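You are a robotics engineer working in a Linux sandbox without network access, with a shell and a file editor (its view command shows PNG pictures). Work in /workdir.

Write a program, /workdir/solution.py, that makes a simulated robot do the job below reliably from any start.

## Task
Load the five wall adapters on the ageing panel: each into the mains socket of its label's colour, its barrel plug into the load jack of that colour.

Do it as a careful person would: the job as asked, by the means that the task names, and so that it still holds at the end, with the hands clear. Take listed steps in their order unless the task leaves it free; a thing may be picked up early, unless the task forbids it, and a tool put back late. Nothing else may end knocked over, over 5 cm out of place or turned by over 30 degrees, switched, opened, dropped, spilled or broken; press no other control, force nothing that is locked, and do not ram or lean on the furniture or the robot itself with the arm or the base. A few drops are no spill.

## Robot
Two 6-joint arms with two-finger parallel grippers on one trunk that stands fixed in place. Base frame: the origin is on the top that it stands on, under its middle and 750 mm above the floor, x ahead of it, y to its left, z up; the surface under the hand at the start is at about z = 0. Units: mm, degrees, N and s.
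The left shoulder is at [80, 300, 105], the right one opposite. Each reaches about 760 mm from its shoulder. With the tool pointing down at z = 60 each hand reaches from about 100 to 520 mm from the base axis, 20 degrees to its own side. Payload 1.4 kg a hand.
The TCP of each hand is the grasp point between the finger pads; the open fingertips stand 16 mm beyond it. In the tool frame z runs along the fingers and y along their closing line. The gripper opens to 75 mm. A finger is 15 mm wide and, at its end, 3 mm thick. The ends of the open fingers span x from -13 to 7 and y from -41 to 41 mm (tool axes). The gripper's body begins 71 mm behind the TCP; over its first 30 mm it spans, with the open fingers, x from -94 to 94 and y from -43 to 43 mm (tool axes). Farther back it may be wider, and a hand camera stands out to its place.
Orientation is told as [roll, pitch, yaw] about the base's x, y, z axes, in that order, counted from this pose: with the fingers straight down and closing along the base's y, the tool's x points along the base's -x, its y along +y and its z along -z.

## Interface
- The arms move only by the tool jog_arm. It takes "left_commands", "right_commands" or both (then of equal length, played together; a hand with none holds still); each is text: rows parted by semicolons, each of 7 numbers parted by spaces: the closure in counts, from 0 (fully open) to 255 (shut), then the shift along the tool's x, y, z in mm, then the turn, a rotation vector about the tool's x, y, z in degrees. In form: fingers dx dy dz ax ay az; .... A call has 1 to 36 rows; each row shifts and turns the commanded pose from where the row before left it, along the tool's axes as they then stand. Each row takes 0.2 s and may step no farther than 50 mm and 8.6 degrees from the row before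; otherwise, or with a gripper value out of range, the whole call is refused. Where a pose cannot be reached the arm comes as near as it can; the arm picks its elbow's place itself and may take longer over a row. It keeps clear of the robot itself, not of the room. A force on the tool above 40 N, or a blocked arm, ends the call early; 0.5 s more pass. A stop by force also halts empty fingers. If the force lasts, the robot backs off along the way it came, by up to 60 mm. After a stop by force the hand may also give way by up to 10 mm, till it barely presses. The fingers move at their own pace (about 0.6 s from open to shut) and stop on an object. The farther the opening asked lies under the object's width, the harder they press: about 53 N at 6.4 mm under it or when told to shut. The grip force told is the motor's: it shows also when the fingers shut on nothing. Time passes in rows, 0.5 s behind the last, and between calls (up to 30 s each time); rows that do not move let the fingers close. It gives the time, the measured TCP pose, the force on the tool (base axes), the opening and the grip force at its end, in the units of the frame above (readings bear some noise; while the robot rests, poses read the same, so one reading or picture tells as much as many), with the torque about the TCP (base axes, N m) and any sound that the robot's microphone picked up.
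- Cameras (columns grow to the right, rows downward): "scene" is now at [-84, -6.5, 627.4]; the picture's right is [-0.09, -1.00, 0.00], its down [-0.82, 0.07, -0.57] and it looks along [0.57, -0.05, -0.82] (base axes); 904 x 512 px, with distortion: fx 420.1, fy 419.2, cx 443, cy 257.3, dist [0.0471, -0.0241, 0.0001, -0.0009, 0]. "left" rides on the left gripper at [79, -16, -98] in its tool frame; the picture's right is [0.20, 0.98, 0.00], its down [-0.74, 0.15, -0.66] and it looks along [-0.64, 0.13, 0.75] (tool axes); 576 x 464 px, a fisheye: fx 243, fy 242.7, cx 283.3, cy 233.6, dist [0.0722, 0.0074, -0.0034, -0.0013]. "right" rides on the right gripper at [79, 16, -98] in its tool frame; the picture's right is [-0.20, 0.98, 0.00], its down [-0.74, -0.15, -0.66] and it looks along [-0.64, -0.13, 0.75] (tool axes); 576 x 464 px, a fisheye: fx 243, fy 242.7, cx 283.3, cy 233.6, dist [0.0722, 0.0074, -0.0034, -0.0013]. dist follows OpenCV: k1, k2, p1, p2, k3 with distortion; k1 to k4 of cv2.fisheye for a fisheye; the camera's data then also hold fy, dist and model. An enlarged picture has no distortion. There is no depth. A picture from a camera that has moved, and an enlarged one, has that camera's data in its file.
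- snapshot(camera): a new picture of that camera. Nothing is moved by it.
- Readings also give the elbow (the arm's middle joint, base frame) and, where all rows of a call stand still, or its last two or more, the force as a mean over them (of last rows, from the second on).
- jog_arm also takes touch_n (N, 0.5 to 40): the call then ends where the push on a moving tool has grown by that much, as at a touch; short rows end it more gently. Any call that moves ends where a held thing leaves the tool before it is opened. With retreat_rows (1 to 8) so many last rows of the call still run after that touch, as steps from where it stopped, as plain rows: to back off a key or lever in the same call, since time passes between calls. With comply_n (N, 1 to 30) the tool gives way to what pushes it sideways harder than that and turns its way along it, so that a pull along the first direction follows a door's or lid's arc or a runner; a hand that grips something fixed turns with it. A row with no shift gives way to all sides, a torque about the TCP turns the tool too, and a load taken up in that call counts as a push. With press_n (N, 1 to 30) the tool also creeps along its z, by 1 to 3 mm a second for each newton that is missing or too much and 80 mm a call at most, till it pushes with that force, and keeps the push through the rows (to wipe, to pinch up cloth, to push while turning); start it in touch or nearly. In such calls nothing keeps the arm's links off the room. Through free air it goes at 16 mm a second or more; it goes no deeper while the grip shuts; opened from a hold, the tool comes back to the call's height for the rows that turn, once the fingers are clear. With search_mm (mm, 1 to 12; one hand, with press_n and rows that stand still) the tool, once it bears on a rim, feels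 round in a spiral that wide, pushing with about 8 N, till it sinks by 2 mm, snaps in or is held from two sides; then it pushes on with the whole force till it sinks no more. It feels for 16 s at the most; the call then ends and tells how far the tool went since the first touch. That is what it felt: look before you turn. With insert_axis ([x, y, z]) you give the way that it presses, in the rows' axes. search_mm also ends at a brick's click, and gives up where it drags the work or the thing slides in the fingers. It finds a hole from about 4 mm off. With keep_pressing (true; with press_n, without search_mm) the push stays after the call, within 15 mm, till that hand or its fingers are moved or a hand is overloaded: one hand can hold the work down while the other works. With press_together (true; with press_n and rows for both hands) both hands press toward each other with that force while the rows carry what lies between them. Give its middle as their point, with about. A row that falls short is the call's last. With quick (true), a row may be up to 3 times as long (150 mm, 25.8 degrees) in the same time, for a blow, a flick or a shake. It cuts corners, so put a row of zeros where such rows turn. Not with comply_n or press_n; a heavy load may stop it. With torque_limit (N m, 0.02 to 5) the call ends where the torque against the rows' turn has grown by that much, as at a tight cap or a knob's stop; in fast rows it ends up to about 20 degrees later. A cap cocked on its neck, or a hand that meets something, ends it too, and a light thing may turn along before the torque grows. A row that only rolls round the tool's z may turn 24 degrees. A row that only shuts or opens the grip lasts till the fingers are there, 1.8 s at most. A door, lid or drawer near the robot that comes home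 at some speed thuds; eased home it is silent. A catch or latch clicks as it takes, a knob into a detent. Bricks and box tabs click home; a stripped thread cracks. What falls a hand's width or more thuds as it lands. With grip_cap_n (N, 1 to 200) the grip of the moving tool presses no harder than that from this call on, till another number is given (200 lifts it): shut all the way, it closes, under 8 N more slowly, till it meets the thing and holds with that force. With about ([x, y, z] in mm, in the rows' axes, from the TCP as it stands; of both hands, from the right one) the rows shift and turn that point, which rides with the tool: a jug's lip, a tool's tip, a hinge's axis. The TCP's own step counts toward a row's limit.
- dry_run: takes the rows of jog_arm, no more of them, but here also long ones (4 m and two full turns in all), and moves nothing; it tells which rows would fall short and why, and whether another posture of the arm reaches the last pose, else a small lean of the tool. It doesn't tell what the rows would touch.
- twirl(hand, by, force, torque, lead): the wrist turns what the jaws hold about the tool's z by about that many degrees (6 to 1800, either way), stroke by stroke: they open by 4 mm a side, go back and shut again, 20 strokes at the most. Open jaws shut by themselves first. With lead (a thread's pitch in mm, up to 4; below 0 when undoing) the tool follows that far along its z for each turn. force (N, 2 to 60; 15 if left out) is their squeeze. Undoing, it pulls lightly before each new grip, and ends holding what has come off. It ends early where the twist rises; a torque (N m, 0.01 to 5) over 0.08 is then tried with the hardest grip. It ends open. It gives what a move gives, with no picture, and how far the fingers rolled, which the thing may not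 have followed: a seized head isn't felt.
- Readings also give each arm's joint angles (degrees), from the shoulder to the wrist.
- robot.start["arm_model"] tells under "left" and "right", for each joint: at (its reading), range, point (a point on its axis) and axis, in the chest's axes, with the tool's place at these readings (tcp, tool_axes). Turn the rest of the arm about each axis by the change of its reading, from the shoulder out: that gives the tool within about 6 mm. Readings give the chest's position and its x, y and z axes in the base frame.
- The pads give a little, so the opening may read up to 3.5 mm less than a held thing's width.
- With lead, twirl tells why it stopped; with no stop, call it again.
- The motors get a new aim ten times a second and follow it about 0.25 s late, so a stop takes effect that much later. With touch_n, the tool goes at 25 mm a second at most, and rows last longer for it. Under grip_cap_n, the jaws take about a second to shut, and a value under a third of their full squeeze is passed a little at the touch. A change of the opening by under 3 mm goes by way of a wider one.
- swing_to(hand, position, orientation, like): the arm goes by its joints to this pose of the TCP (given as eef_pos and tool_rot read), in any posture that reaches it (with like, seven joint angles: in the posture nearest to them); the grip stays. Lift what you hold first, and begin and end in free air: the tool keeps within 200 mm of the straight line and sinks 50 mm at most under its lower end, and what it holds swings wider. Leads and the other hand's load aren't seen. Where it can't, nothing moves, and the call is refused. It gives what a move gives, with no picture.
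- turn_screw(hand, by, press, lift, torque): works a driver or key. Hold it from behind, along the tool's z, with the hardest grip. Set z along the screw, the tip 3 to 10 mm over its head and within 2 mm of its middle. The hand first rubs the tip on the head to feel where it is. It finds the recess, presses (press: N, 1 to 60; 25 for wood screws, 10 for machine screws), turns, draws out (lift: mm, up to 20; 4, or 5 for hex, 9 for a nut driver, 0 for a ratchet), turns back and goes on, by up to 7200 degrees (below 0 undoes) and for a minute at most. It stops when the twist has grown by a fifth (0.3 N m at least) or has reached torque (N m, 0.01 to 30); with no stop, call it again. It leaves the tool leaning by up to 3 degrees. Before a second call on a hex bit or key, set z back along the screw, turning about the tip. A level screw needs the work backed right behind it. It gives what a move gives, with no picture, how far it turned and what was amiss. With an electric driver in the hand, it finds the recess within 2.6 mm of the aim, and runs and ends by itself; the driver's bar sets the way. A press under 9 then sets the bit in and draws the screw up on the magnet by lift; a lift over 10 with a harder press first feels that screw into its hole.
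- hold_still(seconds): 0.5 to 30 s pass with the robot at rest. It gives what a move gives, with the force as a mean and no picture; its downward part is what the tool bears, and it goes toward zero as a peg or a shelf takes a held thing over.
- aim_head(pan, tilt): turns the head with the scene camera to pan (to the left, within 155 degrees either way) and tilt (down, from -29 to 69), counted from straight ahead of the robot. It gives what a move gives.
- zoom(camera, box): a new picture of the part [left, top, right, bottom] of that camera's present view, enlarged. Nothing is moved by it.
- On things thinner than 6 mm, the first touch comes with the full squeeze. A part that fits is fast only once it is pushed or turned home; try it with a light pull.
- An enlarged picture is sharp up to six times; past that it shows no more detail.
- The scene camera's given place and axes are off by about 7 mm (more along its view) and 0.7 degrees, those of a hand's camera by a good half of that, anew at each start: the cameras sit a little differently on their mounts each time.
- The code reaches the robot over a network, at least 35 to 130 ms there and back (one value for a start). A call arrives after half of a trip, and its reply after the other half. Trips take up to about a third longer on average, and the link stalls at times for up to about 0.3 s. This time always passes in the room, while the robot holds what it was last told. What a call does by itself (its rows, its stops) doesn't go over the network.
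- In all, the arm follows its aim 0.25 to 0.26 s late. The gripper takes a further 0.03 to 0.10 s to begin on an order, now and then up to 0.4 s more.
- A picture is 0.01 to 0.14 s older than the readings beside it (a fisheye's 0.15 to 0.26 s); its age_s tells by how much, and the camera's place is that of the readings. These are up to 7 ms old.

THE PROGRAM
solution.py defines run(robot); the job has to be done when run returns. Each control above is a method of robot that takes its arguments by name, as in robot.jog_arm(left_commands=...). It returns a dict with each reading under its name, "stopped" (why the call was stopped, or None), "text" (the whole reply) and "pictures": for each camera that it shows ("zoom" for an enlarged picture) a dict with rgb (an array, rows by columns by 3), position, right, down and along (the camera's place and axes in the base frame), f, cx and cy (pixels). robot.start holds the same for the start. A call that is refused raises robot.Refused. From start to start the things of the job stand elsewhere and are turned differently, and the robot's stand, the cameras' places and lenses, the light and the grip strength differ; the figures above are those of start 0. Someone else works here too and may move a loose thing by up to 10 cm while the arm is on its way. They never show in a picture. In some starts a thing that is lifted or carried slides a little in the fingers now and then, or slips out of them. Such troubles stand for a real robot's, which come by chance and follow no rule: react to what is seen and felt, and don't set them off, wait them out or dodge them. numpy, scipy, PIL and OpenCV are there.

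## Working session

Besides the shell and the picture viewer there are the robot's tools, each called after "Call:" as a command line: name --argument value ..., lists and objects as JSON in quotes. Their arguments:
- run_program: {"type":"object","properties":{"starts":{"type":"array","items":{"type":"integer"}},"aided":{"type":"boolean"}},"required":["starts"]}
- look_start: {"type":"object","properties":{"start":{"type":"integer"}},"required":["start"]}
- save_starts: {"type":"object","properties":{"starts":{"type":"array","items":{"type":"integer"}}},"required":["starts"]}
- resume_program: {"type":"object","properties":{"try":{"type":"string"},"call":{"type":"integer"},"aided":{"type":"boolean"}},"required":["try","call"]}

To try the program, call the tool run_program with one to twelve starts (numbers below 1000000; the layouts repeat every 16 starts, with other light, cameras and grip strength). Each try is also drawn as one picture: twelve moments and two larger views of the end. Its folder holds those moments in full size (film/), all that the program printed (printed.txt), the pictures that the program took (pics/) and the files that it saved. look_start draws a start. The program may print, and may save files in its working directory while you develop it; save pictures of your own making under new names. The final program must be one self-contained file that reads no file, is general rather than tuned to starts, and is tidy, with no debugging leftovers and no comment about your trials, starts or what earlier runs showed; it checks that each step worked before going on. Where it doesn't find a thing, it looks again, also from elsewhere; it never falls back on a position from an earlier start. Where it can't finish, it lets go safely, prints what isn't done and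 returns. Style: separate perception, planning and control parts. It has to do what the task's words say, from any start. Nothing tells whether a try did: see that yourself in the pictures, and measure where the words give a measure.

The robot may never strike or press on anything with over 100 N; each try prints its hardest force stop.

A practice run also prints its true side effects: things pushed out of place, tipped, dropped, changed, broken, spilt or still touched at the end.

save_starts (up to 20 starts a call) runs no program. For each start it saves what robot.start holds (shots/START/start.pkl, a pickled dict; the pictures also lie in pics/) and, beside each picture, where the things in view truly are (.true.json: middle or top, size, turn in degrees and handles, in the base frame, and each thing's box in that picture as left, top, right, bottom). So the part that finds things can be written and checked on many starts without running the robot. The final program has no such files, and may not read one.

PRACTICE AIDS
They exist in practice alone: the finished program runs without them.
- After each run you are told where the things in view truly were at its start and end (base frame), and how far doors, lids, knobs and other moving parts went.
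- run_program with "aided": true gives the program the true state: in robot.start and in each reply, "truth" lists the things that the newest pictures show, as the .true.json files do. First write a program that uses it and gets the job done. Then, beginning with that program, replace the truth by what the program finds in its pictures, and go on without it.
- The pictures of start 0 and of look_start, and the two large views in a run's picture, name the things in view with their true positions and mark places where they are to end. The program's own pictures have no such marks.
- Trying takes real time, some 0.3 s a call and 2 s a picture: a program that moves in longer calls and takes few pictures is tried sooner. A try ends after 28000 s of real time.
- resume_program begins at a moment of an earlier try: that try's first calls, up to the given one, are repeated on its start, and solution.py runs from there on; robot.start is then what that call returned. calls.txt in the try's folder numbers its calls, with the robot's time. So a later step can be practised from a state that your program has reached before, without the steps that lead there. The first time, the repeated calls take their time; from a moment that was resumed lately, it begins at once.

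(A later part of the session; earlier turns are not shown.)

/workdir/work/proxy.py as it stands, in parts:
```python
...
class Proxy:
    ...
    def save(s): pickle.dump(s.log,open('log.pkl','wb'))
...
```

View /workdir/runs/041_start2014/film.png

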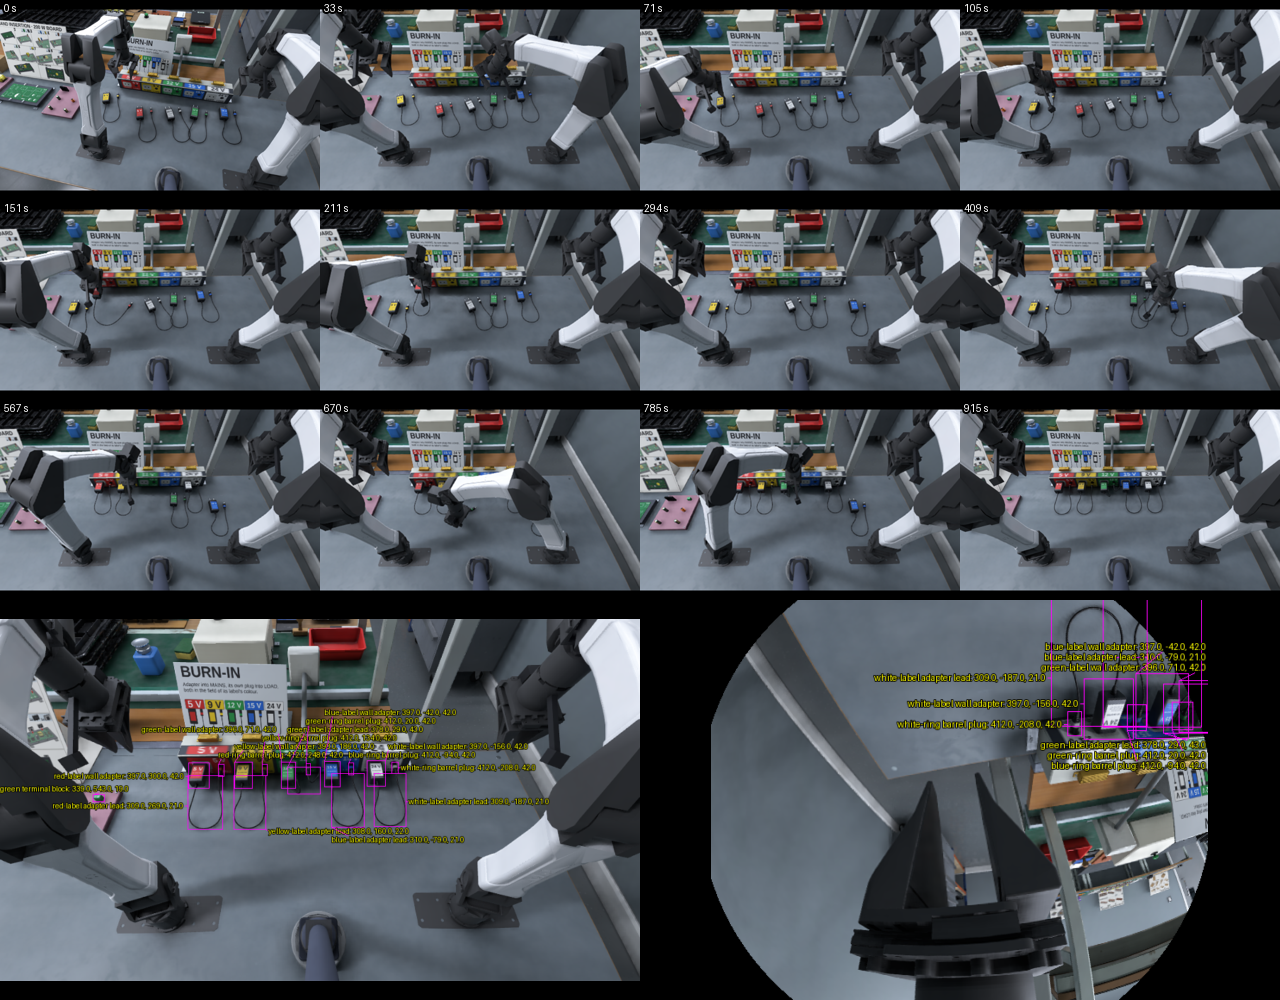

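```bash
cd /workdir; ls runs/041_start2014 runs/041_start2014/film; ls runs/041_start2014/pics | wc -l; ls runs/041_start2014/pics | tail -20; head -c 1500 runs/041_start2014/calls.txt; echo; grep -n -i "stop" runs/041_start2014/calls.txt | cut -c1-250 | head -20; ls work work/src_v8
```

```text
runs/041_start2014:
calls.txt
film
film.png
pics
printed.txt
solution.py

runs/041_start2014/film:
00_0s.png
01_33s.png
02_71s.png
03_105s.png
04_151s.png
05_211s.png
06_294s.png
07_409s.png
08_567s.png
09_670s.png
10_785s.png
11_915s.png
776
819_zoom.json
819_zoom.png
821_right.json
821_right.png
822_zoom.json
822_zoom.png
825_right.json
825_right.png
826_zoom.json
826_zoom.png
829_right.json
829_right.png
830_zoom.json
830_zoom.png
832_zoom.json
832_zoom.png
833_zoom.json
833_zoom.png
834_zoom.json
834_zoom.png
1 1.2 s aim_head
2 2.5 s hold_still
3 2.7 s snapshot
4 3.6 s zoom
5 3.7 s zoom
6 4.6 s swing_to
7 5.8 s jog_arm
8 5.9 s snapshot
9 8.3 s jog_arm
10 8.4 s snapshot
11 10.9 s jog_arm
12 11.0 s snapshot
13 13.8 s jog_arm
14 13.9 s snapshot
15 16.2 s jog_arm
16 16.3 s snapshot
17 18.1 s jog_arm
18 18.2 s snapshot
19 21.0 s jog_arm
20 21.8 s swing_to
21 21.9 s snapshot
22 24.3 s jog_arm
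23 24.4 s snapshot
24 26.6 s jog_arm
25 26.7 s snapshot
26 29.3 s jog_arm
27 29.4 s snapshot
28 31.4 s jog_arm
29 31.5 s snapshot
30 33.4 s jog_arm
31 33.4 s snapshot
32 36.8 s jog_arm
33 36.8 s zoom
34 37.0 s zoom
35 37.1 s zoom
36 39.0 s dry_run
37 40.9 s dry_run
38 41.0 s dry_run
39 41.1 s dry_run
40 43.0 s jog_arm
41 43.0 s snapshot
42 43.2 s zoom
43 43.4 s zoom
44 44.9 s jog_arm
45 48.1 s jog_arm
46 48.2 s snapshot
47 48.4 s zoom
48 51.6 s jog_arm
49 51.7 s snapshot
50 51.8 s zoom
51 53.2 s jog_arm
52 54.5 s jog_arm
53 56.5 s jog_arm
54 58.1 s jog_arm
55 60.1 s jog_arm
56 61.9 s jog_arm
57 62.8 s swing_to
58 62.8 s zoom
59 62.9 s zoom
60 63.0 s zoom
61 65.0 s dry_run
62 66.7 s dry_run
63 66.8 s dry_run
64 66.9 s dry_run
65 68.7 s jog_arm
66 68.8 s snapshot
67 69.0 s zoom
68 69.1 s zoom
69 70.7 s jog_arm
70 73.9 s jog_arm
71 74.0 s snapshot
72 74.1 s zoom
73 77.4 s jog_arm
74 77.4 s snapshot
75 77.6 s zoom
76 79.0 s jog_arm
77 80.2 s jog_arm
78 81.4 s jog_arm
79 83.2 s jog_arm
80 84.7 s jog_arm
81 85.9 s jog_arm
82 86.0 s snapshot
83 86.1 s zoom
84 89.4 s jog_arm
85 90.8 s jog_arm
86 92.8 s jog
work:
__pycache__
a.png
an4.pkl
an4.py
an6.pkl
an6.py
an6b.pkl
an6b.py
an6c.py
an6d.py
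b.png
ba.pkl
ba.py
build.py
dev.py
dev_solution.py
drops.txt
ed.py
final.py
geo.py
kin.py
lib.py
m0.png
m1.png
m2.png
m3.png
mont.py
mv.sh
o1.txt
o2.txt
plot.py
plug.pkl
prog.py
prog_v7.py
proxy.py
recs.py
show.py
shows.py
sm.py
sm.sh
src
src_v1
src_v2
src_v3
src_v4
src_v5
src_v6
src_v7
src_v8
t_bench.py
t_cone.py
t_det.py
t_exp.py
t_find.py
t_fing.py
t_fing2.py
t_gap.py
t_held.py
t_home.py
t_jam.py
t_lag.py
t_lay.py
t_near.py
t_pl3.py
t_plan.py
t_plug.py
t_plug2.py
t_rev.py
t_scene.py
t_shots.py
t_slide.py
t_snap.py
t_sur.py
t_top.py
t_top2.py
t_w.py
tops.py
tr.py

work/src_v8:
a_geometry.py
b_pictures.py
c_parts.py
d_scene.py
e_plan.py
f_control.py
g_skills.py
h_job.py
```

```bash
cd /workdir; cat work/mont.py; ls runs/041_start2014/pics | grep png | tail -90 | tr '\n' ' '; echo; sed -n 640,779p runs/041_start2014/calls.txt | awk '{printf "%s %s %s | ", $1,$2,$4}'
```

```text
import sys, cv2, numpy as np
def mont(files,out,cols=2,h=None,labels=None):
    ims=[cv2.imread(f) if isinstance(f,str) else f for f in files]
    if h: ims=[cv2.resize(i,(int(i.shape[1]*h/i.shape[0]),h),interpolation=cv2.INTER_AREA) for i in ims]
    H=max(i.shape[0] for i in ims);W=max(i.shape[1] for i in ims)
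    rows=(len(ims)+cols-1)//cols
    M=np.zeros((H*rows,W*cols,3),np.uint8)
    for k,i in enumerate(ims):
        i=i.copy()
        lab=labels[k] if labels else (files[k].split('/')[-1] if isinstance(files[k],str) else '')
        cv2.putText(i,lab,(4,14),0,0.45,(0,255,255),1)
        M[k//cols*H:k//cols*H+i.shape[0],k%cols*W:k%cols*W+i.shape[1]]=i
    cv2.imwrite(out,M)
if __name__=='__main__':
    mont(sys.argv[4:],sys.argv[1],int(sys.argv[2]),int(sys.argv[3]) or None)
662_right.png 663_zoom.png 664_zoom.png 667_right.png 668_zoom.png 670_right.png 671_zoom.png 679_right.png 680_zoom.png 686_zoom.png 687_zoom.png 688_zoom.png 692_left.png 693_zoom.png 694_zoom.png 699_left.png 700_zoom.png 702_left.png 703_zoom.png 705_left.png 706_zoom.png 708_left.png 709_zoom.png 711_left.png 712_zoom.png 718_left.png 719_zoom.png 722_left.png 723_zoom.png 725_left.png 726_zoom.png 729_left.png 730_zoom.png 733_left.png 734_zoom.png 736_zoom.png 737_zoom.png 738_zoom.png 742_right.png 743_zoom.png 744_zoom.png 747_right.png 748_zoom.png 750_right.png 751_zoom.png 753_right.png 754_zoom.png 761_right.png 762_zoom.png 764_right.png 765_zoom.png 767_right.png 768_zoom.png 770_right.png 771_zoom.png 773_right.png 774_zoom.png 776_right.png 777_zoom.png 780_right.png 781_zoom.png 784_right.png 785_zoom.png 787_zoom.png 788_zoom.png 789_zoom.png 793_right.png 794_zoom.png 795_zoom.png 799_right.png 800_zoom.png 802_right.png 803_zoom.png 805_right.png 806_zoom.png 808_right.png 809_zoom.png 815_right.png 816_zoom.png 818_right.png 819_zoom.png 821_right.png 822_zoom.png 825_right.png 826_zoom.png 829_right.png 830_zoom.png 832_zoom.png 833_zoom.png 834_zoom.png 
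640 751.8 snapshot | 641 752.0 zoom | 642 752.1 zoom | 643 756.0 jog_arm | 644 757.6 jog_arm | 645 760.8 jog_arm | 646 762.1 jog_arm | 647 762.2 snapshot | 648 762.4 zoom | 649 765.6 jog_arm | 650 765.8 snapshot | 651 765.9 zoom | 652 769.2 jog_arm | 653 769.3 snapshot | 654 769.4 zoom | 655 772.7 jog_arm | 656 772.8 snapshot | 657 773.0 zoom | 658 774.4 jog_arm | 659 774.5 snapshot | 660 774.6 zoom | 661 775.9 jog_arm | 662 777.3 jog_arm | 663 778.5 jog_arm | 664 780.7 jog_arm | 665 781.8 jog_arm | 666 781.8 snapshot | 667 782.0 zoom | 668 785.2 jog_arm | 669 785.3 snapshot | 670 785.5 zoom | 671 788.7 jog_arm | 672 788.8 snapshot | 673 789.0 zoom | 674 791.8 jog_arm | 675 794.2 jog_arm | 676 794.3 snapshot | 677 794.5 zoom | 678 795.9 jog_arm | 679 797.9 jog_arm | 680 798.0 snapshot | 681 798.2 zoom | 682 801.8 jog_arm | 683 801.9 zoom | 684 802.0 zoom | 685 802.1 zoom | 686 804.5 dry_run | 687 804.6 dry_run | 688 806.8 jog_arm | 689 806.9 snapshot | 690 807.1 zoom | 691 807.3 zoom | 692 808.9 jog_arm | 693 812.1 jog_arm | 694 812.2 snapshot | 695 812.4 zoom | 696 815.6 jog_arm | 697 815.7 snapshot | 698 815.9 zoom | 699 817.3 jog_arm | 700 817.4 snapshot | 701 817.6 zoom | 702 818.8 jog_arm | 703 820.9 jog_arm | 704 825.1 jog_arm | 705 827.1 jog_arm | 706 828.7 jog_arm | 707 828.8 snapshot | 708 829.0 zoom | 709 832.2 jog_arm | 710 832.5 snapshot | 711 832.7 zoom | 712 835.9 jog_arm | 713 836.0 snapshot | 714 836.1 zoom | 715 839.4 jog_arm | 716 839.5 snapshot | 717 839.6 zoom | 718 842.9 jog_arm | 719 842.9 snapshot | 720 843.1 zoom | 721 846.3 jog_arm | 722 846.4 snapshot | 723 846.6 zoom | 724 850.0 jog_arm | 725 852.9 jog_arm | 726 852.9 snapshot | 727 853.1 zoom | 728 854.6 jog_arm | 729 856.6 jog_arm | 730 856.7 snapshot | 731 856.8 zoom | 732 860.1 jog_arm | 733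 860.2 zoom | 734 860.3 zoom | 735 860.4 zoom | 736 862.1 dry_run | 737 862.2 dry_run | 738 866.1 jog_arm | 739 866.2 snapshot | 740 866.3 zoom | 741 866.5 zoom | 742 870.5 jog_arm | 743 873.7 jog_arm | 744 873.8 snapshot | 745 873.9 zoom | 746 877.2 jog_arm | 747 877.3 snapshot | 748 877.4 zoom | 749 880.6 jog_arm | 750 880.7 snapshot | 751 880.9 zoom | 752 882.3 jog_arm | 753 882.4 snapshot | 754 882.5 zoom | 755 883.7 jog_arm | 756 885.7 jog_arm | 757 891.2 jog_arm | 758 893.6 jog_arm | 759 895.5 jog_arm | 760 895.5 snapshot | 761 895.7 zoom | 762 898.9 jog_arm | 763 899.0 snapshot | 764 899.2 zoom | 765 902.5 jog_arm | 766 902.6 snapshot | 767 902.7 zoom | 768 905.6 jog_arm | 769 908.0 jog_arm | 770 908.1 snapshot | 771 908.2 zoom | 772 909.7 jog_arm | 773 911.7 jog_arm | 774 911.8 snapshot | 775 911.9 zoom | 776 914.9 jog_arm | 777 915.0 zoom | 778 915.1 zoom | 779 915.2 zoom | 
```

```bash
cd /workdir; python3 -c "
from PIL import Image
ims=[Image.open(f'runs/041_start2014/pics/{n}_zoom.png') for n in (832,833,834)]
print([i.size for i in ims])
ims[1].save('work/a.png')
"; wc -l work/src/*.py; cat work/src/h_job.py
```

```text
[(904, 513), (904, 513), (904, 513)]
  164 work/src/a_geometry.py
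  278 work/src/b_pictures.py
  276 work/src/c_parts.py
   48 work/src/d_scene.py
  390 work/src/e_plan.py
  312 work/src/f_control.py
  262 work/src/g_skills.py
  182 work/src/h_job.py
 1912 total
# ==================================================================================================
# The job
# ==================================================================================================

MOST_STEPS = 45
MOST_DEAD_ENDS = 2


class Job:
    def __init__(self, robot):
        self.robot = robot
        self.scene = SceneCamera(robot)
        self.arms = []
        self.poses = {}       # where each part was last seen
        self.seen_close = {}  # what a hand's camera made of a part: its pose, or None if it wasn't found
        self.seated = set()
        self.history = []

    def work(self):
        self.get_ready()
        dead_ends = 0
        for _ in range(MOST_STEPS):
            self.take_stock()
            if move := self.next_move() or (self.inspect() and self.next_move()):
                self.attempt(move)
            elif len(self.seated) == len(PARTS) or dead_ends == MOST_DEAD_ENDS:
                return
            else:  # something may have been mistaken, so all loose parts are looked for afresh
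                self.seen_close = {part: self.seen_close[part] for part in self.seated}
                dead_ends += 1

    def get_ready(self):
        if not any(self.scene.aim(pan, tilt) for pan, tilt in ((0, 56), (12, 48), (-12, 62))):
            raise Setback("the panel isn't to be seen")
        self.arms = [Worker(self.robot, side, self.scene.bench_from_base) for side in ("left", "right")]
        for arm in self.arms:
            arm.calibrate()
            arm.park()

    def note(self, part, pose):
        """Takes down what a hand's camera has seen of a part."""
        self.seen_close[part] = pose
        self.seated.discard(part)
        self.poses.pop(part, None)
        if is_home(part, pose):
            self.seated.add(part)
        if pose is not None:
            self.poses[part] = pose

    def take_stock(self):
        """Finds all parts: from above, and those that don't show there with a hand's camera."""
        before = self.poses
        known = {part: pose for part, pose in self.seen_close.items() if pose is not None}
        clutter = [bulk for arm in self.arms for bulk in arm.bulk()]
        self.poses = {**known, **self.scene.survey(known, clutter)}
        trace("MISSING", [str(part) for part in PARTS if part not in self.poses])
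        for part in PARTS:
            if part not in self.poses and part not in self.seen_close:
                self.search(part, before.get(part, self.poses.get(part.partner, part.seat)))
            if part not in self.poses and part.kind is ADAPTER:
                if (pose := self.scene.find_toppled(self.poses, clutter)) is not None:
                    self.note(part, pose)

    def search(self, part, near):
        """Looks for a part with the hands' cameras: first at this pose, then ever further from it."""
        trace("NOTE search", str(part), near[:2, 3])
        spots = sorted(lattice((-90, -210), np.arange(-330, 331, 165)), key=lambda spot: norm(spot - near[:2, 3]))
        pose = None
        for spot in (near[:2, 3], *spots):
            arm, idle = self.arms if spot[1] > 0 else self.arms[::-1]
            with contextlib.suppress(Setback):
                idle.park()
                if arm.look_over(spot):
                    if norm(spot - part.seat[:2, 3]) < 115:
                        pose = arm.see_socket(part)
                    if pose is None:
                        pose = arm.find(part, without(self.poses, part), spot, 85)
            if pose is not None:
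                break
        trace("NOTE found", None if pose is None else (pose[:3, 3], angles_of(pose)))
        self.note(part, pose)
        arm.park()

    def inspect(self):
        """Checks that the loaded parts are still home; tells whether any has come loose."""
        doubtful = [part for part in self.seated if not self.scene.shows_home(part)]
        for part in doubtful:
            self.search(part, part.seat)
        return not self.seated.issuperset(doubtful)

    def planner(self):
        return Planner(self.poses, self.seated, self.arms, self.history)

    def next_move(self):
        """The next move. A part is passed over only after a close look has shown how it truly lies."""
        planner = self.planner()
        for even_if_crowded, part in itertools.product((False, True), planner.loading_order()):
            if move := planner.move_for(part, even_if_crowded):
                return move
            if part not in self.seen_close:
                self.search(part, self.poses[part])
                return self.next_move()
        return None

    def attempt(self, move):
        """Carries a move out, unless a look from close by shows the part elsewhere than planned for."""
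        part, arm, planned = move.part, move.arm, self.poses[move.part]
        trace("MOVE", str(part), arm.side, planned[:2, 3].round(), angles_of(planned)[2].round(), "->", move.goal[:2, 3].round(), angles_of(move.goal)[2].round(), "grip", move.grip.tilt, move.grip.slide, move.grip.gap, move.grip.turn, move.grip.rise, "*" * move.among_leads)
        try:
            pose, looked_before = arm.approach(move, planned, without(self.poses, part)), part in self.seen_close
            self.note(part, pose)
            if pose is None:
                trace("NOTE not there")
                move.failed = True
                self.search(part, planned)
            elif not move.suits(planned, pose, without(self.poses, part)):
                trace("NOTE elsewhere", pose[:3, 3], angles_of(pose))
                move.failed = looked_before
            elif part not in self.seated:
                self.carry_out(move)
        except Exception as setback:  # whatever it was, the hand has to come free
            trace("NOTE" if not isinstance(setback, Setback) else "exc", __import__("traceback").format_exc()[-400:] * (not isinstance(setback, Setback)))
            print(f"Setback: {setback}.")
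            move.failed = True
            self.recover(move)
        if move.failed or move.done:
            self.history.append(move)
        arm.park()

    def carry_out(self, move):
        part, arm, others = move.part, move.arm, without(self.poses, move.part)
        self.seen_close = {other: pose for other, pose in self.seen_close.items()
                           if other in self.seated or (other.colour != part.colour and pose is not None)}
        if move.grip.by_lead:
            arm.tow(move, self.poses[part])
        elif is_toppled(part, self.poses[part]):
            arm.tip_over(move, self.poses[part], others)
        elif move.into_socket:
            arm.pick_up(move, self.poses[part])
            arm.plug_in(part, others)
        else:
            arm.pick_up(move, self.poses[part])
            arm.put_down(part, move.goal, others)
        arm.let_go(move.grip.opening)
        self.poses[part], move.done = move.goal, True
        if move.into_socket:
            arm.look()
            if (pose := arm.see_socket(part)) is not None:
                self.note(part, pose)
            if part not in self.seated:
                raise Setback(f"the {part} hasn't stayed home")

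    def recover(self, move):
        """Frees the hand after a setback. What it still holds goes below its socket, or back where it lay."""
        part, arm = move.part, move.arm
        if arm.holds(part):
            place, self.poses[part] = self.poses[part], arm.load
            if norm(arm.load[:3, 3] - part.seat[:3, 3]) < 45:
                place = next(self.planner().resting_places(part, {}), place)
            for _ in range(3):
                with contextlib.suppress(Setback):
                    if arm.holds(part):
                        arm.back_off(part)
                        arm.put_down(part, place, without(self.poses, part))
                    break
        if arm.held is not None:
            self.poses[part] = arm.load
        arm.let_go(move.grip.opening)


def run(robot):
    job = Job(robot)
    try:
        job.work()
    except (Setback, robot.Refused) as trouble:
        print(f"Stopped: {trouble}.")
        for arm in job.arms:
            with contextlib.suppress(robot.Refused):
                arm.let_go(min(arm.width + 16, FULL_OPENING))
                arm.park()
    undone = [str(part) for part in PARTS if part not in job.seated]
    print(f"Not plugged in: {', '.join(undone)}." if undone else "All five adapters and their plugs are home.")
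```

View /workdir/runs/041_start2014/pics/833_zoom.png

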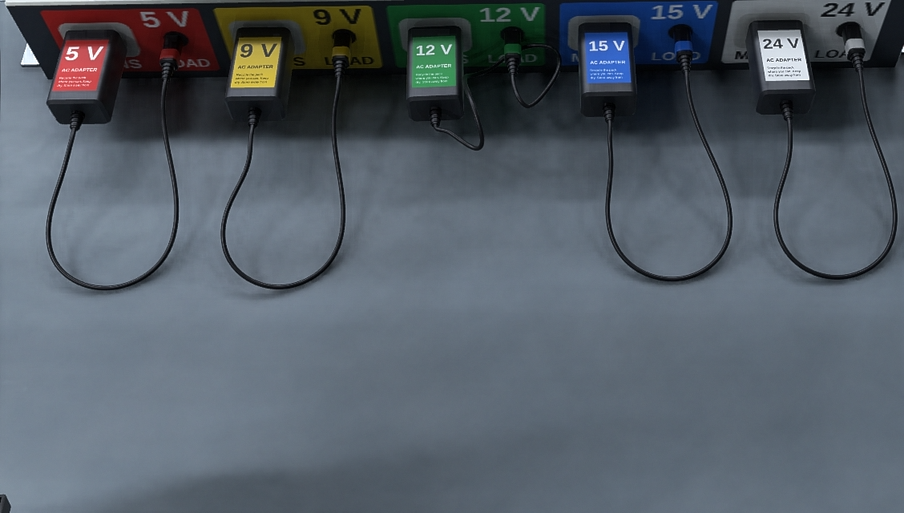

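```bash
cd /workdir; P=runs/041_start2014/pics; python3 work/mont.py work/m0.png 3 330 $P/687_zoom.png $P/692_left.png $P/699_left.png $P/711_left.png $P/718_left.png $P/722_left.png $P/729_left.png $P/733_left.png $P/737_zoom.png; ls $P | grep png | sed -n '235,300p' | tr '\n' ' '
```

```text
532_left.png 533_zoom.png 535_left.png 536_zoom.png 538_left.png 539_zoom.png 541_left.png 542_zoom.png 548_left.png 549_zoom.png 552_left.png 553_zoom.png 555_left.png 556_zoom.png 558_left.png 559_zoom.png 562_left.png 563_zoom.png 566_left.png 567_zoom.png 569_zoom.png 570_zoom.png 571_zoom.png 575_left.png 576_zoom.png 577_zoom.png 581_left.png 582_zoom.png 584_left.png 585_zoom.png 587_left.png 588_zoom.png 590_left.png 591_zoom.png 597_left.png 598_zoom.png 600_left.png 601_zoom.png 603_left.png 604_zoom.png 606_left.png 607_zoom.png 609_left.png 610_zoom.png 613_left.png 614_zoom.png 617_left.png 618_zoom.png 621_left.png 622_zoom.png 624_zoom.png 625_zoom.png 626_zoom.png 629_right.png 630_zoom.png 631_zoom.png 644_zoom.png 645_zoom.png 646_zoom.png 649_right.png 650_zoom.png 653_right.png 654_zoom.png 655_zoom.png 662_right.png 663_zoom.png 
```

View /workdir/work/m0.png

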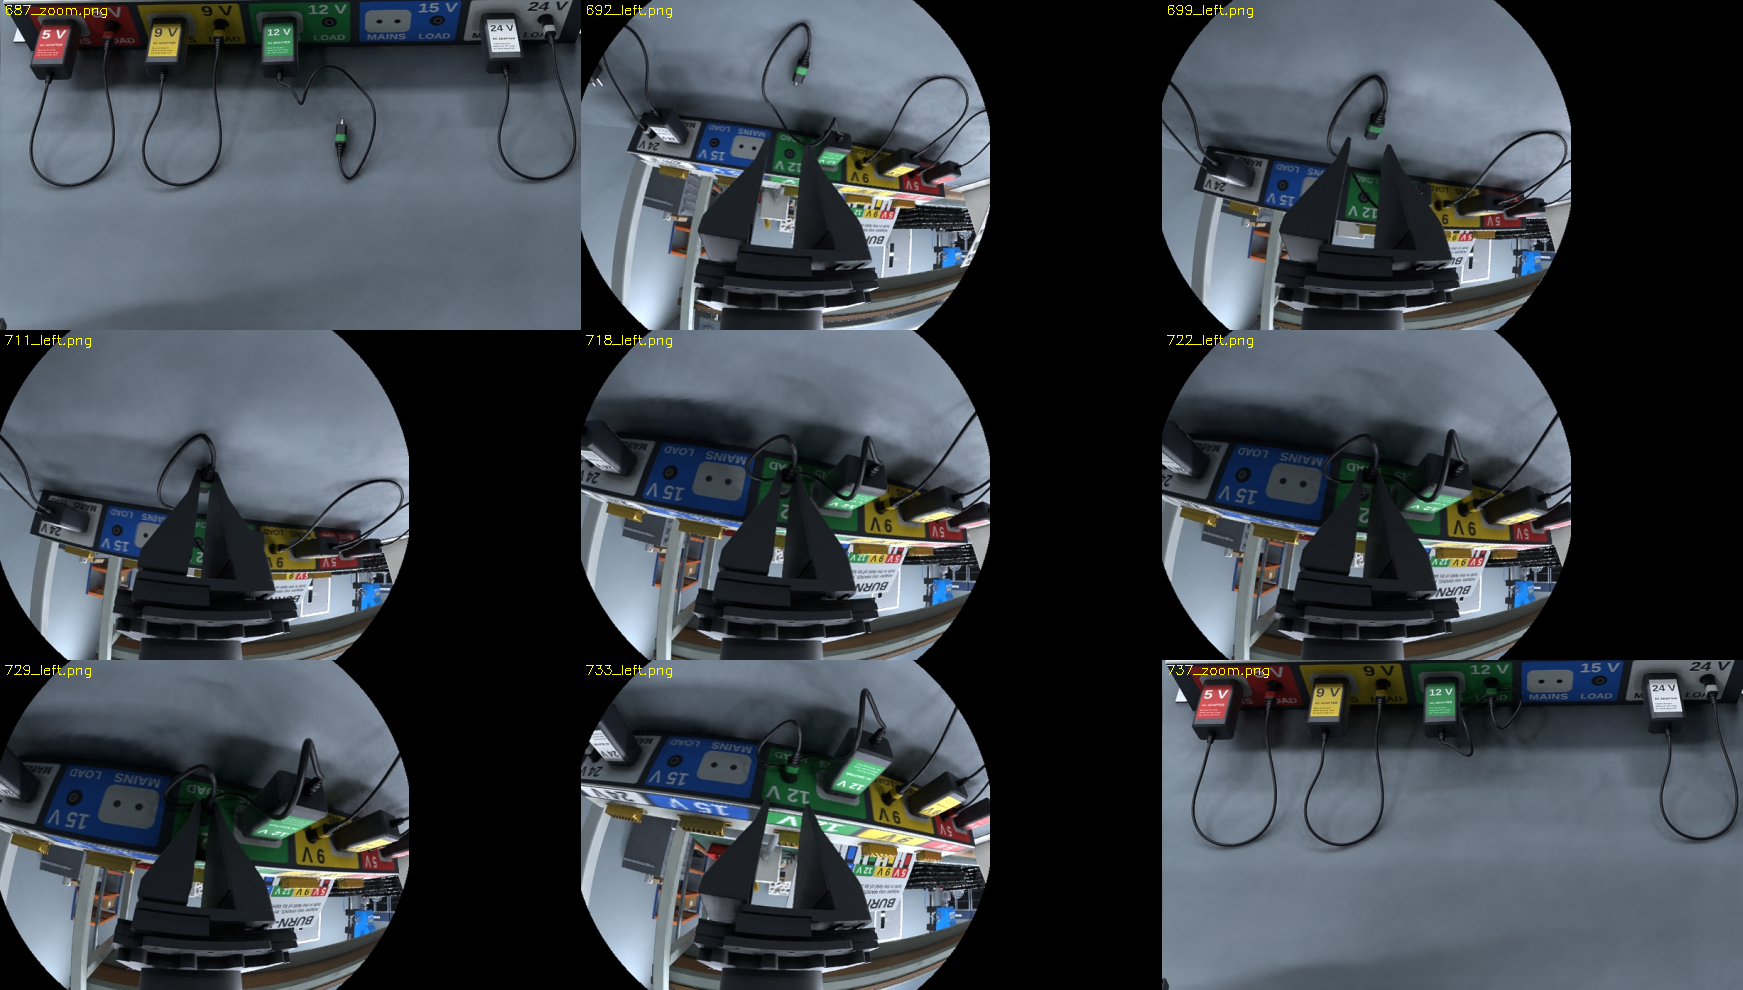

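```bash
cd /workdir; P=runs/041_start2014/pics; python3 work/mont.py work/m0.png 3 330 $P/570_zoom.png $P/575_left.png $P/590_left.png $P/597_left.png $P/621_left.png $P/625_zoom.png $P/629_right.png $P/630_zoom.png $P/645_zoom.png $P/649_right.png $P/653_right.png $P/679_right.png; sed -n 560,640p runs/041_start2014/calls.txt | awk '{printf "%s %s %s | ", $1,$2,$4}'; cat runs/041_start2014/printed.txt | cut -c1-300
```

```text
560 630.2 jog_arm | 561 630.3 snapshot | 562 630.4 zoom | 563 633.7 jog_arm | 564 633.8 snapshot | 565 633.9 zoom | 566 637.3 jog_arm | 567 640.1 jog_arm | 568 640.2 snapshot | 569 640.4 zoom | 570 641.8 jog_arm | 571 643.8 jog_arm | 572 643.9 snapshot | 573 644.0 zoom | 574 647.2 jog_arm | 575 647.3 zoom | 576 647.4 zoom | 577 647.5 zoom | 578 648.4 dry_run | 579 653.9 jog_arm | 580 654.0 snapshot | 581 654.1 zoom | 582 654.3 zoom | 583 659.1 jog_arm | 584 662.3 jog_arm | 585 663.9 jog_arm | 586 669.5 jog_arm | 587 670.6 jog_arm | 588 672.2 jog_arm | 589 674.2 jog_arm | 590 681.4 jog_arm | 591 683.0 jog_arm | 592 684.6 jog_arm | 593 685.9 swing_to | 594 686.0 zoom | 595 686.1 zoom | 596 686.2 zoom | 597 688.0 dry_run | 598 690.0 jog_arm | 599 690.1 snapshot | 600 690.3 zoom | 601 690.5 dry_run | 602 692.1 jog_arm | 603 692.1 snapshot | 604 692.2 zoom | 605 692.4 zoom | 606 698.6 jog_arm | 607 700.5 dry_run | 608 700.8 dry_run | 609 700.9 dry_run | 610 706.5 jog_arm | 611 706.6 snapshot | 612 706.8 zoom | 613 706.9 zoom | 614 710.5 jog_arm | 615 713.8 jog_arm | 616 713.9 snapshot | 617 714.1 zoom | 618 717.3 jog_arm | 619 717.4 snapshot | 620 717.5 zoom | 621 719.5 jog_arm | 622 720.7 jog_arm | 623 721.9 jog_arm | 624 729.8 jog_arm | 625 732.9 jog_arm | 626 734.1 jog_arm | 627 735.3 jog_arm | 628 735.4 snapshot | 629 735.5 zoom | 630 738.8 jog_arm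 | 631 740.2 jog_arm | 632 742.2 jog_arm | 633 745.8 jog_arm | 634 745.9 zoom | 635 746.0 zoom | 636 746.1 zoom | 637 747.4 dry_run | 638 747.5 dry_run | 639 751.7 jog_arm | 640 751.8 snapshot | Setback: the left arm was held up: stopped in row 3 (left hand): the held thing left the tool; the commanded pose is now the measured one.
All five adapters and their plugs are home.
```

View /workdir/work/m0.png

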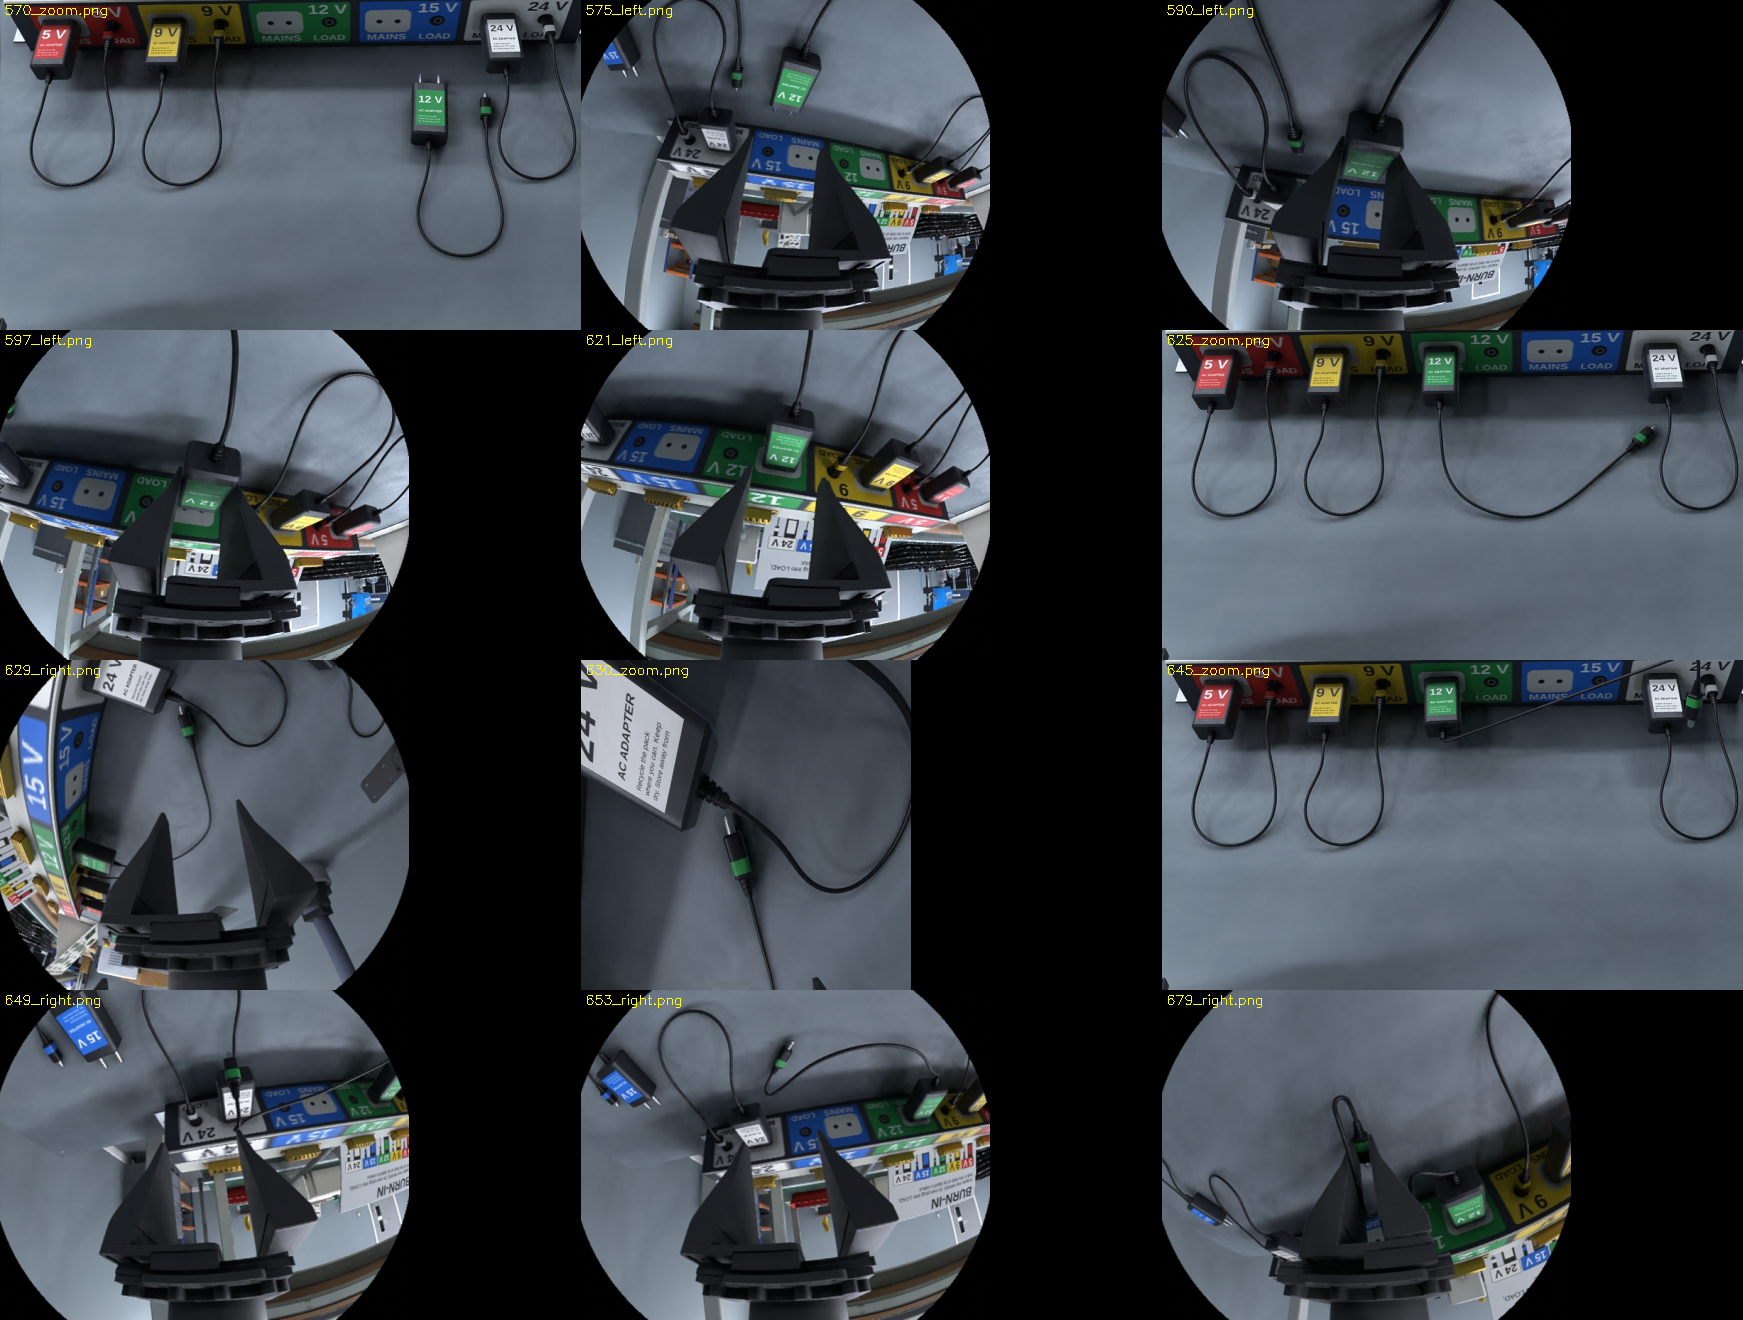

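```bash
cd /workdir; cat work/src/f_control.py
```

```text
# ==================================================================================================
# Control: an arm's kinematics, and their calibration from what its camera sees
# ==================================================================================================

JOINTS = [0, 1, 3, 4, 5, 6]  # the readings' third joint doesn't exist
ELBOW = 2
STRAIGHT_ELBOW, STRETCHED_ELBOW = 18.0, 25.0
TURN_FIRST = np.array([1, 1, 1, 20, 20, 20])  # a hand that falls short keeps its attitude


def damped_step(slopes, miss):
    return np.linalg.solve(slopes.T @ slopes + 1e-4 * np.eye(6), slopes.T @ miss)


class Chain:
    """An arm's joints. flaws holds a small twist for each joint's mounting, and one for the tool."""

    def __init__(self, model, chest):
        self.at = np.array(model["at"])[JOINTS]
        self.limits = np.array(model["range"])[JOINTS]
        self.axes = np.array(model["axis"])[JOINTS]
        self.links = np.diff(np.vstack([np.array(model["point"])[JOINTS], model["tcp"]]), axis=0, prepend=0)
        self.tool = np.eye(4)
        self.tool[:3, :3] = Rotation.from_matrix(np.transpose(model["tool_axes"])).as_matrix()
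        self.chest = chest
        self.set_flaws(np.zeros((7, 6)))

    def set_flaws(self, flaws):
        self.flaws = flaws
        self.mountings = [shifted(from_twist(flaw), link) for flaw, link in zip(flaws, self.links)]

    def frames(self, joints):
        """The frame at each joint, before it turns, and that at the TCP."""
        frames = [self.chest @ self.mountings[0]]
        for axis, angle, mounting in zip(self.axes, joints - self.at, self.mountings[1:]):
            frames.append(frames[-1] @ from_twist(np.concatenate([np.zeros(3), angle * axis])) @ mounting)
        return np.array(frames)

    def hand(self, joints):
        return self.frames(joints)[-1] @ self.tool

    def jacobian(self, joints):
        """The hand's twist, in its own axes, for one degree of each joint."""
        frames = self.frames(joints)
        hand = frames[-1] @ self.tool
        axes = (frames[:-1, :3, :3] @ self.axes[..., None])[..., 0]
        shifts = np.radians(np.cross(axes, hand[:3, 3] - frames[:-1, :3, 3]))
        return np.hstack([shifts @ hand[:3, :3], axes @ hand[:3, :3]]).T

    def solve(self, hand, joints):
        """The joint angles, near the given ones, that bring the hand as near to this pose as can be."""
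        best, least = joints, np.inf
        for _ in range(25):
            miss = twist_between(self.hand(joints), hand)
            if norm(miss) < least:
                best, least = joints, norm(miss)
            if least < 0.01:
                break
            slopes = self.jacobian(joints)
            step = damped_step(slopes, miss)
            if joints[ELBOW] <= STRAIGHT_ELBOW and step[ELBOW] < 0:  # out of reach
                step = damped_step(slopes * (np.arange(6) != ELBOW) * TURN_FIRST[:, None], miss * TURN_FIRST)
            joints = joints + step * 20 / max(abs(step).max(), 20)
            joints[ELBOW] = max(joints[ELBOW], STRAIGHT_ELBOW)
        return best

    def eased(self, joints):
        """These joint angles, taken back by a few degrees where they go past their ends."""
        return joints + np.clip(np.clip(joints, *(self.limits + [1, -1]).T) - joints, -6, 6)

    def leeway(self, hand):
        """By how many degrees the joints stay clear of their ends at this pose; below 0 out of reach."""
        joints = self.solve(hand, self.at)
        if norm(twist_between(self.hand(joints), hand)) > 1:
            return -90.0
        return min((joints - self.limits[:, 0]).min(), (self.limits[:, 1] - joints).min(),
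                   joints[ELBOW] - STRETCHED_ELBOW)

    def calibrate(self, sightings):
        """Finds the flaws that best explain pairs of joint readings and seen hand poses."""
        spread = np.tile([0.5, 0.5, 0.5, 0.3, 0.3, 0.3], (7, 1))
        spread[:6, 3:] += 2.5 * abs(self.axes)
        spread[0, :3], spread[6, 3:] = (12, 12, 3), 1.0
        noise = np.array([0.8, 0.8, 0.8, 0.25, 0.25, 0.25])
        for _ in range(2):
            rows, misses = [np.diag(1 / spread.ravel())], [-(self.flaws / spread).ravel()]
            for joints, seen in sightings:
                frames = self.frames(joints)
                hand = frames[-1] @ self.tool
                local = inv(hand) @ frames
                axes = local[:, :3, :3].transpose(0, 2, 1)
                levers = np.radians(np.cross(local[:, None, :3, 3], axes))
                slopes = np.block([[axes, np.zeros_like(axes)], [levers, axes]])
                rows.append((slopes.reshape(-1, 6) / noise).T)
                misses.append(twist_between(hand, seen) / noise)
            step = np.linalg.lstsq(np.vstack(rows), np.concatenate(misses), rcond=None)[0]
            self.set_flaws(self.flaws + step.reshape(7, 6))


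# ==================================================================================================
# Control: moving an arm and looking with its camera
# ==================================================================================================

FULL_OPENING = 75.0
MOST_ROWS = 36
JOINT_STIFFNESS = np.radians([75e3, 75e3, 75e3, 9.5e3, 9.5e3, 9.5e3])  # N mm a degree
WIGGLE = np.array([0.9, 1.6, 1.9, 1.9, 1.8, 1.6])                      # degrees that break each joint's friction
MOST_LAG = 3.5  # degrees by which a joint may trail its aim before the hand counts as caught


class Setback(Exception):
    """A step didn't work; the job takes stock and tries again."""


class Arm:
    def __init__(self, robot, side, bench_from_base):
        self.robot, self.side = robot, side
        self.outward = 1 if side == "left" else -1
        chest = pose_at(robot.start["chest position"])
        self.nominal = Chain(robot.start["arm_model"][side], chest)
        self.chain = Chain(robot.start["arm_model"][side], bench_from_base @ chest)
        self.heard_snap = False
        self.read(robot.start)
        self.command = self.reading  # what the motors aim at
        self.adrift = True           # whether that is only roughly known
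        self.sag = np.zeros(6)       # how far the joints come to rest from their aim
        self.opening = min(self.width, FULL_OPENING)
        self.balance = white_balance(robot.start["pictures"][side]["rgb"])
        self.view = Picture(robot.start["pictures"][side], self.balance)
        self.mount = inv(self.reading) @ self.view.pose
        self.sightings = []          # joint readings with the camera's seen pose
        self.leftover = np.zeros(6)  # what the calibration doesn't explain of the last sighting

    def read(self, reply):
        def value(name):
            return reply[f"{self.side}_{name}"]

        self.reading = pose_at(value("eef_pos"), *value("tool_rot")) @ FINGERS_DOWN
        self.joints = self.nominal.solve(self.reading, np.array(value("joint angles"))[JOINTS])
        self.width = value("width")
        self.heard_snap |= "snap" in reply["text"]

    def correction(self, joints):
        """The last sighting's leftover, fading with the distance from where it was made."""
        if not self.sightings:
            return np.eye(4)
        return from_twist(self.leftover * np.exp(-(norm(joints - self.sightings[-1][0]) / 40) ** 2))

    @property
    def hand(self):
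        return self.chain.hand(self.joints) @ self.correction(self.joints)

    def bulk(self):
        """Sets of corners round its foot and its upper arm."""
        foot, shoulder, elbow = self.chain.frames(self.joints)[:3, :3, 3]
        ring = np.array([pose_at(X, yaw=yaw)[:3, 0] for yaw in range(0, 360, 30)])
        return [np.vstack([foot * (X + Y) + 70 * ring, shoulder + 70 * ring]),
                np.vstack([shoulder + 45 * ring, elbow + 45 * ring])]

    def joints_for(self, hand, near):
        joints = self.chain.solve(hand, near)
        return self.chain.solve(hand @ inv(self.correction(joints)), joints)

    def rows(self, path):
        """The rows of jog_arm that lead the arm through these joint angles, and the command after each."""
        poses = [self.command]
        for joints in path:
            start, end = poses[-1], self.nominal.hand(self.nominal.eased(joints - self.sag))
            twist = twist_between(start, end)
            count = int(max(norm(twist[:3]) / 45, norm(twist[3:]) / 8)) + 1
            poses += [blend(start, end, k / count) for k in range(1, count + 1)]
        return [self.row(*step) for step in zip(poses, poses[1:])], poses[1:]

    def row(self, start, end):
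        closure = round(255 * (1 - self.opening / FULL_OPENING))
        return f"{closure} " + " ".join(f"{v:.4f}" for v in twist_between(start, end))

    def play(self, path):
        rows, poses = self.rows(path)
        for first in range(0, len(rows), MOST_ROWS):
            batch = rows[first:first + MOST_ROWS]
            reply = self.robot.jog_arm(**{f"{self.side}_commands": ";".join(batch)})
            self.read(reply)
            self.command = poses[first + len(batch) - 1]
            if reply["stopped"] or "out of reach" in reply["text"]:
                self.command, self.adrift = self.reading, True
                raise Setback(f"the {self.side} arm was held up: {reply['stopped'] or 'out of reach'}")

    def anchor(self):
        """Makes the motors' aim known again, by setting it outright; the hand must be in free air."""
        if self.adrift:
            aim = self.nominal.hand(self.joints - self.sag)
            with contextlib.suppress(self.robot.Refused):
                self.read(self.robot.swing_to(hand=self.side, position=aim[:3, 3].tolist(),
                                              orientation=angles_of(aim @ FINGERS_DOWN).tolist(),
                                              like=np.insert(self.joints, 2, 0).tolist()))
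                self.command, self.adrift = aim, False
                trace("anchor", twist_between(aim, self.reading))

    def path_through(self, hands, pace):
        """Joint angles along straight lines through the hand poses, one for each pace mm."""
        path, start = [self.joints], self.hand
        for end in hands:
            twist = twist_between(start, end)
            count = int(max(norm(twist[:3]), 4 * norm(twist[3:])) / pace) + 1
            for k in range(1, count + 1):
                path.append(self.joints_for(blend(start, end, k / count), path[-1]))
            start = end
        return path[1:]

    def leeway(self, hand):
        return min(self.chain.leeway(hand), self.chain.leeway(shifted(hand, 50 * Z)))

    def can_follow(self, hands):
        """Whether the arm gets through these hand poses without meeting the robot itself."""
        path = self.path_through(hands, 150)
        if min(joints[ELBOW] for joints in path) < STRETCHED_ELBOW:
            return False
        poses = [self.command] + [self.nominal.hand(joints) for joints in path]
        rows = [self.row(*step) for step in zip(poses, poses[1:])]
        with contextlib.suppress(self.robot.Refused):
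            return "fall short" not in self.robot.dry_run(**{f"{self.side}_commands": ";".join(rows)})["text"]
        return False

    def check_free(self):
        if abs(self.joints - self.aim()).max() > MOST_LAG:
            raise Setback(f"the {self.side} hand is caught on something")

    def move(self, *hands, pace=25):
        path = self.path_through(hands, pace)
        self.play(path + path[-1:])
        self.check_free()

    def wiggle(self, joints):
        """A turn of all joints at once that leaves the TCP where it is."""
        shifts = self.nominal.jacobian(joints)[:3]
        still = np.eye(6) - np.linalg.pinv(shifts) @ shifts
        choices = (lattice([1], *[[1, -1]] * 5) * WIGGLE) @ still
        return choices[(abs(choices) / WIGGLE).min(1).argmax()]

    def strain(self, joints, force):
        """How far the soft joints must be aimed past these angles for the hand to push with this force."""
        local = force @ self.chain.hand(joints)[:3, :3]
        return np.degrees(local @ self.chain.jacobian(joints)[:3]) / JOINT_STIFFNESS

    def aim(self):
        """The joint angles at which the present command would leave a free arm."""
        return self.nominal.solve(self.command, self.joints) + self.sag

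    def settle(self, hand, force=None):
        """Goes a short way and comes to rest exactly: a dying wiggle frees the joints of their friction.

        With a force, the hand is expected to meet something there and to push on it that hard.
        """
        start, end = self.aim(), self.joints_for(hand, self.joints)
        wiggle = self.wiggle(end)
        if force is not None:
            end = end + self.strain(end, force)
        self.play([start + (end - start) * ramp(k, 0, 3.6) + wiggle * (-1) ** k * ramp(k, 12, 1)
                   for k in range(1, 14)])
        if force is None:
            self.check_free()
            self.sag = np.clip(self.sag + 0.6 * np.clip(self.joints - end, -1, 1), -2.5, 2.5)
            trace("sag", self.sag)

    def thrust(self, hand, force):
        """Pushes toward this pose with a force that swells and fades."""
        start, end = self.aim(), self.joints_for(hand, self.joints)
        strain = self.strain(end, force)
        with contextlib.suppress(Setback):  # an arm that pushes hard may count as blocked
            self.play([start + (end - start) * ramp(k, -1, 2) + share * strain
                       for k, share in enumerate((0.15, 0.35, 0.55, 0.8, 1, 1, 0.5, 0, 0))])

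    def set_opening(self, opening):
        if opening != self.opening:
            self.opening = opening
            self.play([self.aim()] * 3)

    def snapshot(self):
        return Picture(self.robot.snapshot(camera=self.side)["pictures"][self.side], self.balance)

    def look(self):
        """Takes a picture and learns from the panel in it where the hand truly is; tells if it could."""
        self.view = self.snapshot()
        guess = self.hand @ self.mount
        if len(self.sightings) > 3:
            camera = locate_camera([self.view], guess, (3, 1), (6, 3, 1.5, 1))
        else:
            camera = search_hand_camera(self.view, guess)
        self.view.pose = guess if camera is None else camera
        if camera is not None:
            trace("look", self.side, twist_between(self.hand, camera @ inv(self.mount)))
            self.sightings = [old for old in self.sightings if norm(old[0] - self.joints) > 6]
            self.sightings.append((self.joints, camera))
            self.learn()
        return camera is not None

    def learn(self):
        hands = [(joints, camera @ inv(self.mount)) for joints, camera in self.sightings]
        self.chain.calibrate(hands)
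        self.leftover = twist_between(self.chain.hand(hands[-1][0]), hands[-1][1])

    def close_up(self, points):
        """An enlarged picture of these points from where the arm last looked."""
        box = self.view.box_around(points, 90)
        if box is None:
            raise Setback(f"the {self.side} camera doesn't show what it should")
        reply = self.robot.zoom(camera=self.side, box=box)
        trace("@", "zoom", self.view.pose, self.balance)
        return Picture(reply["pictures"]["zoom"], self.balance).seen_from(self.view.pose)
```

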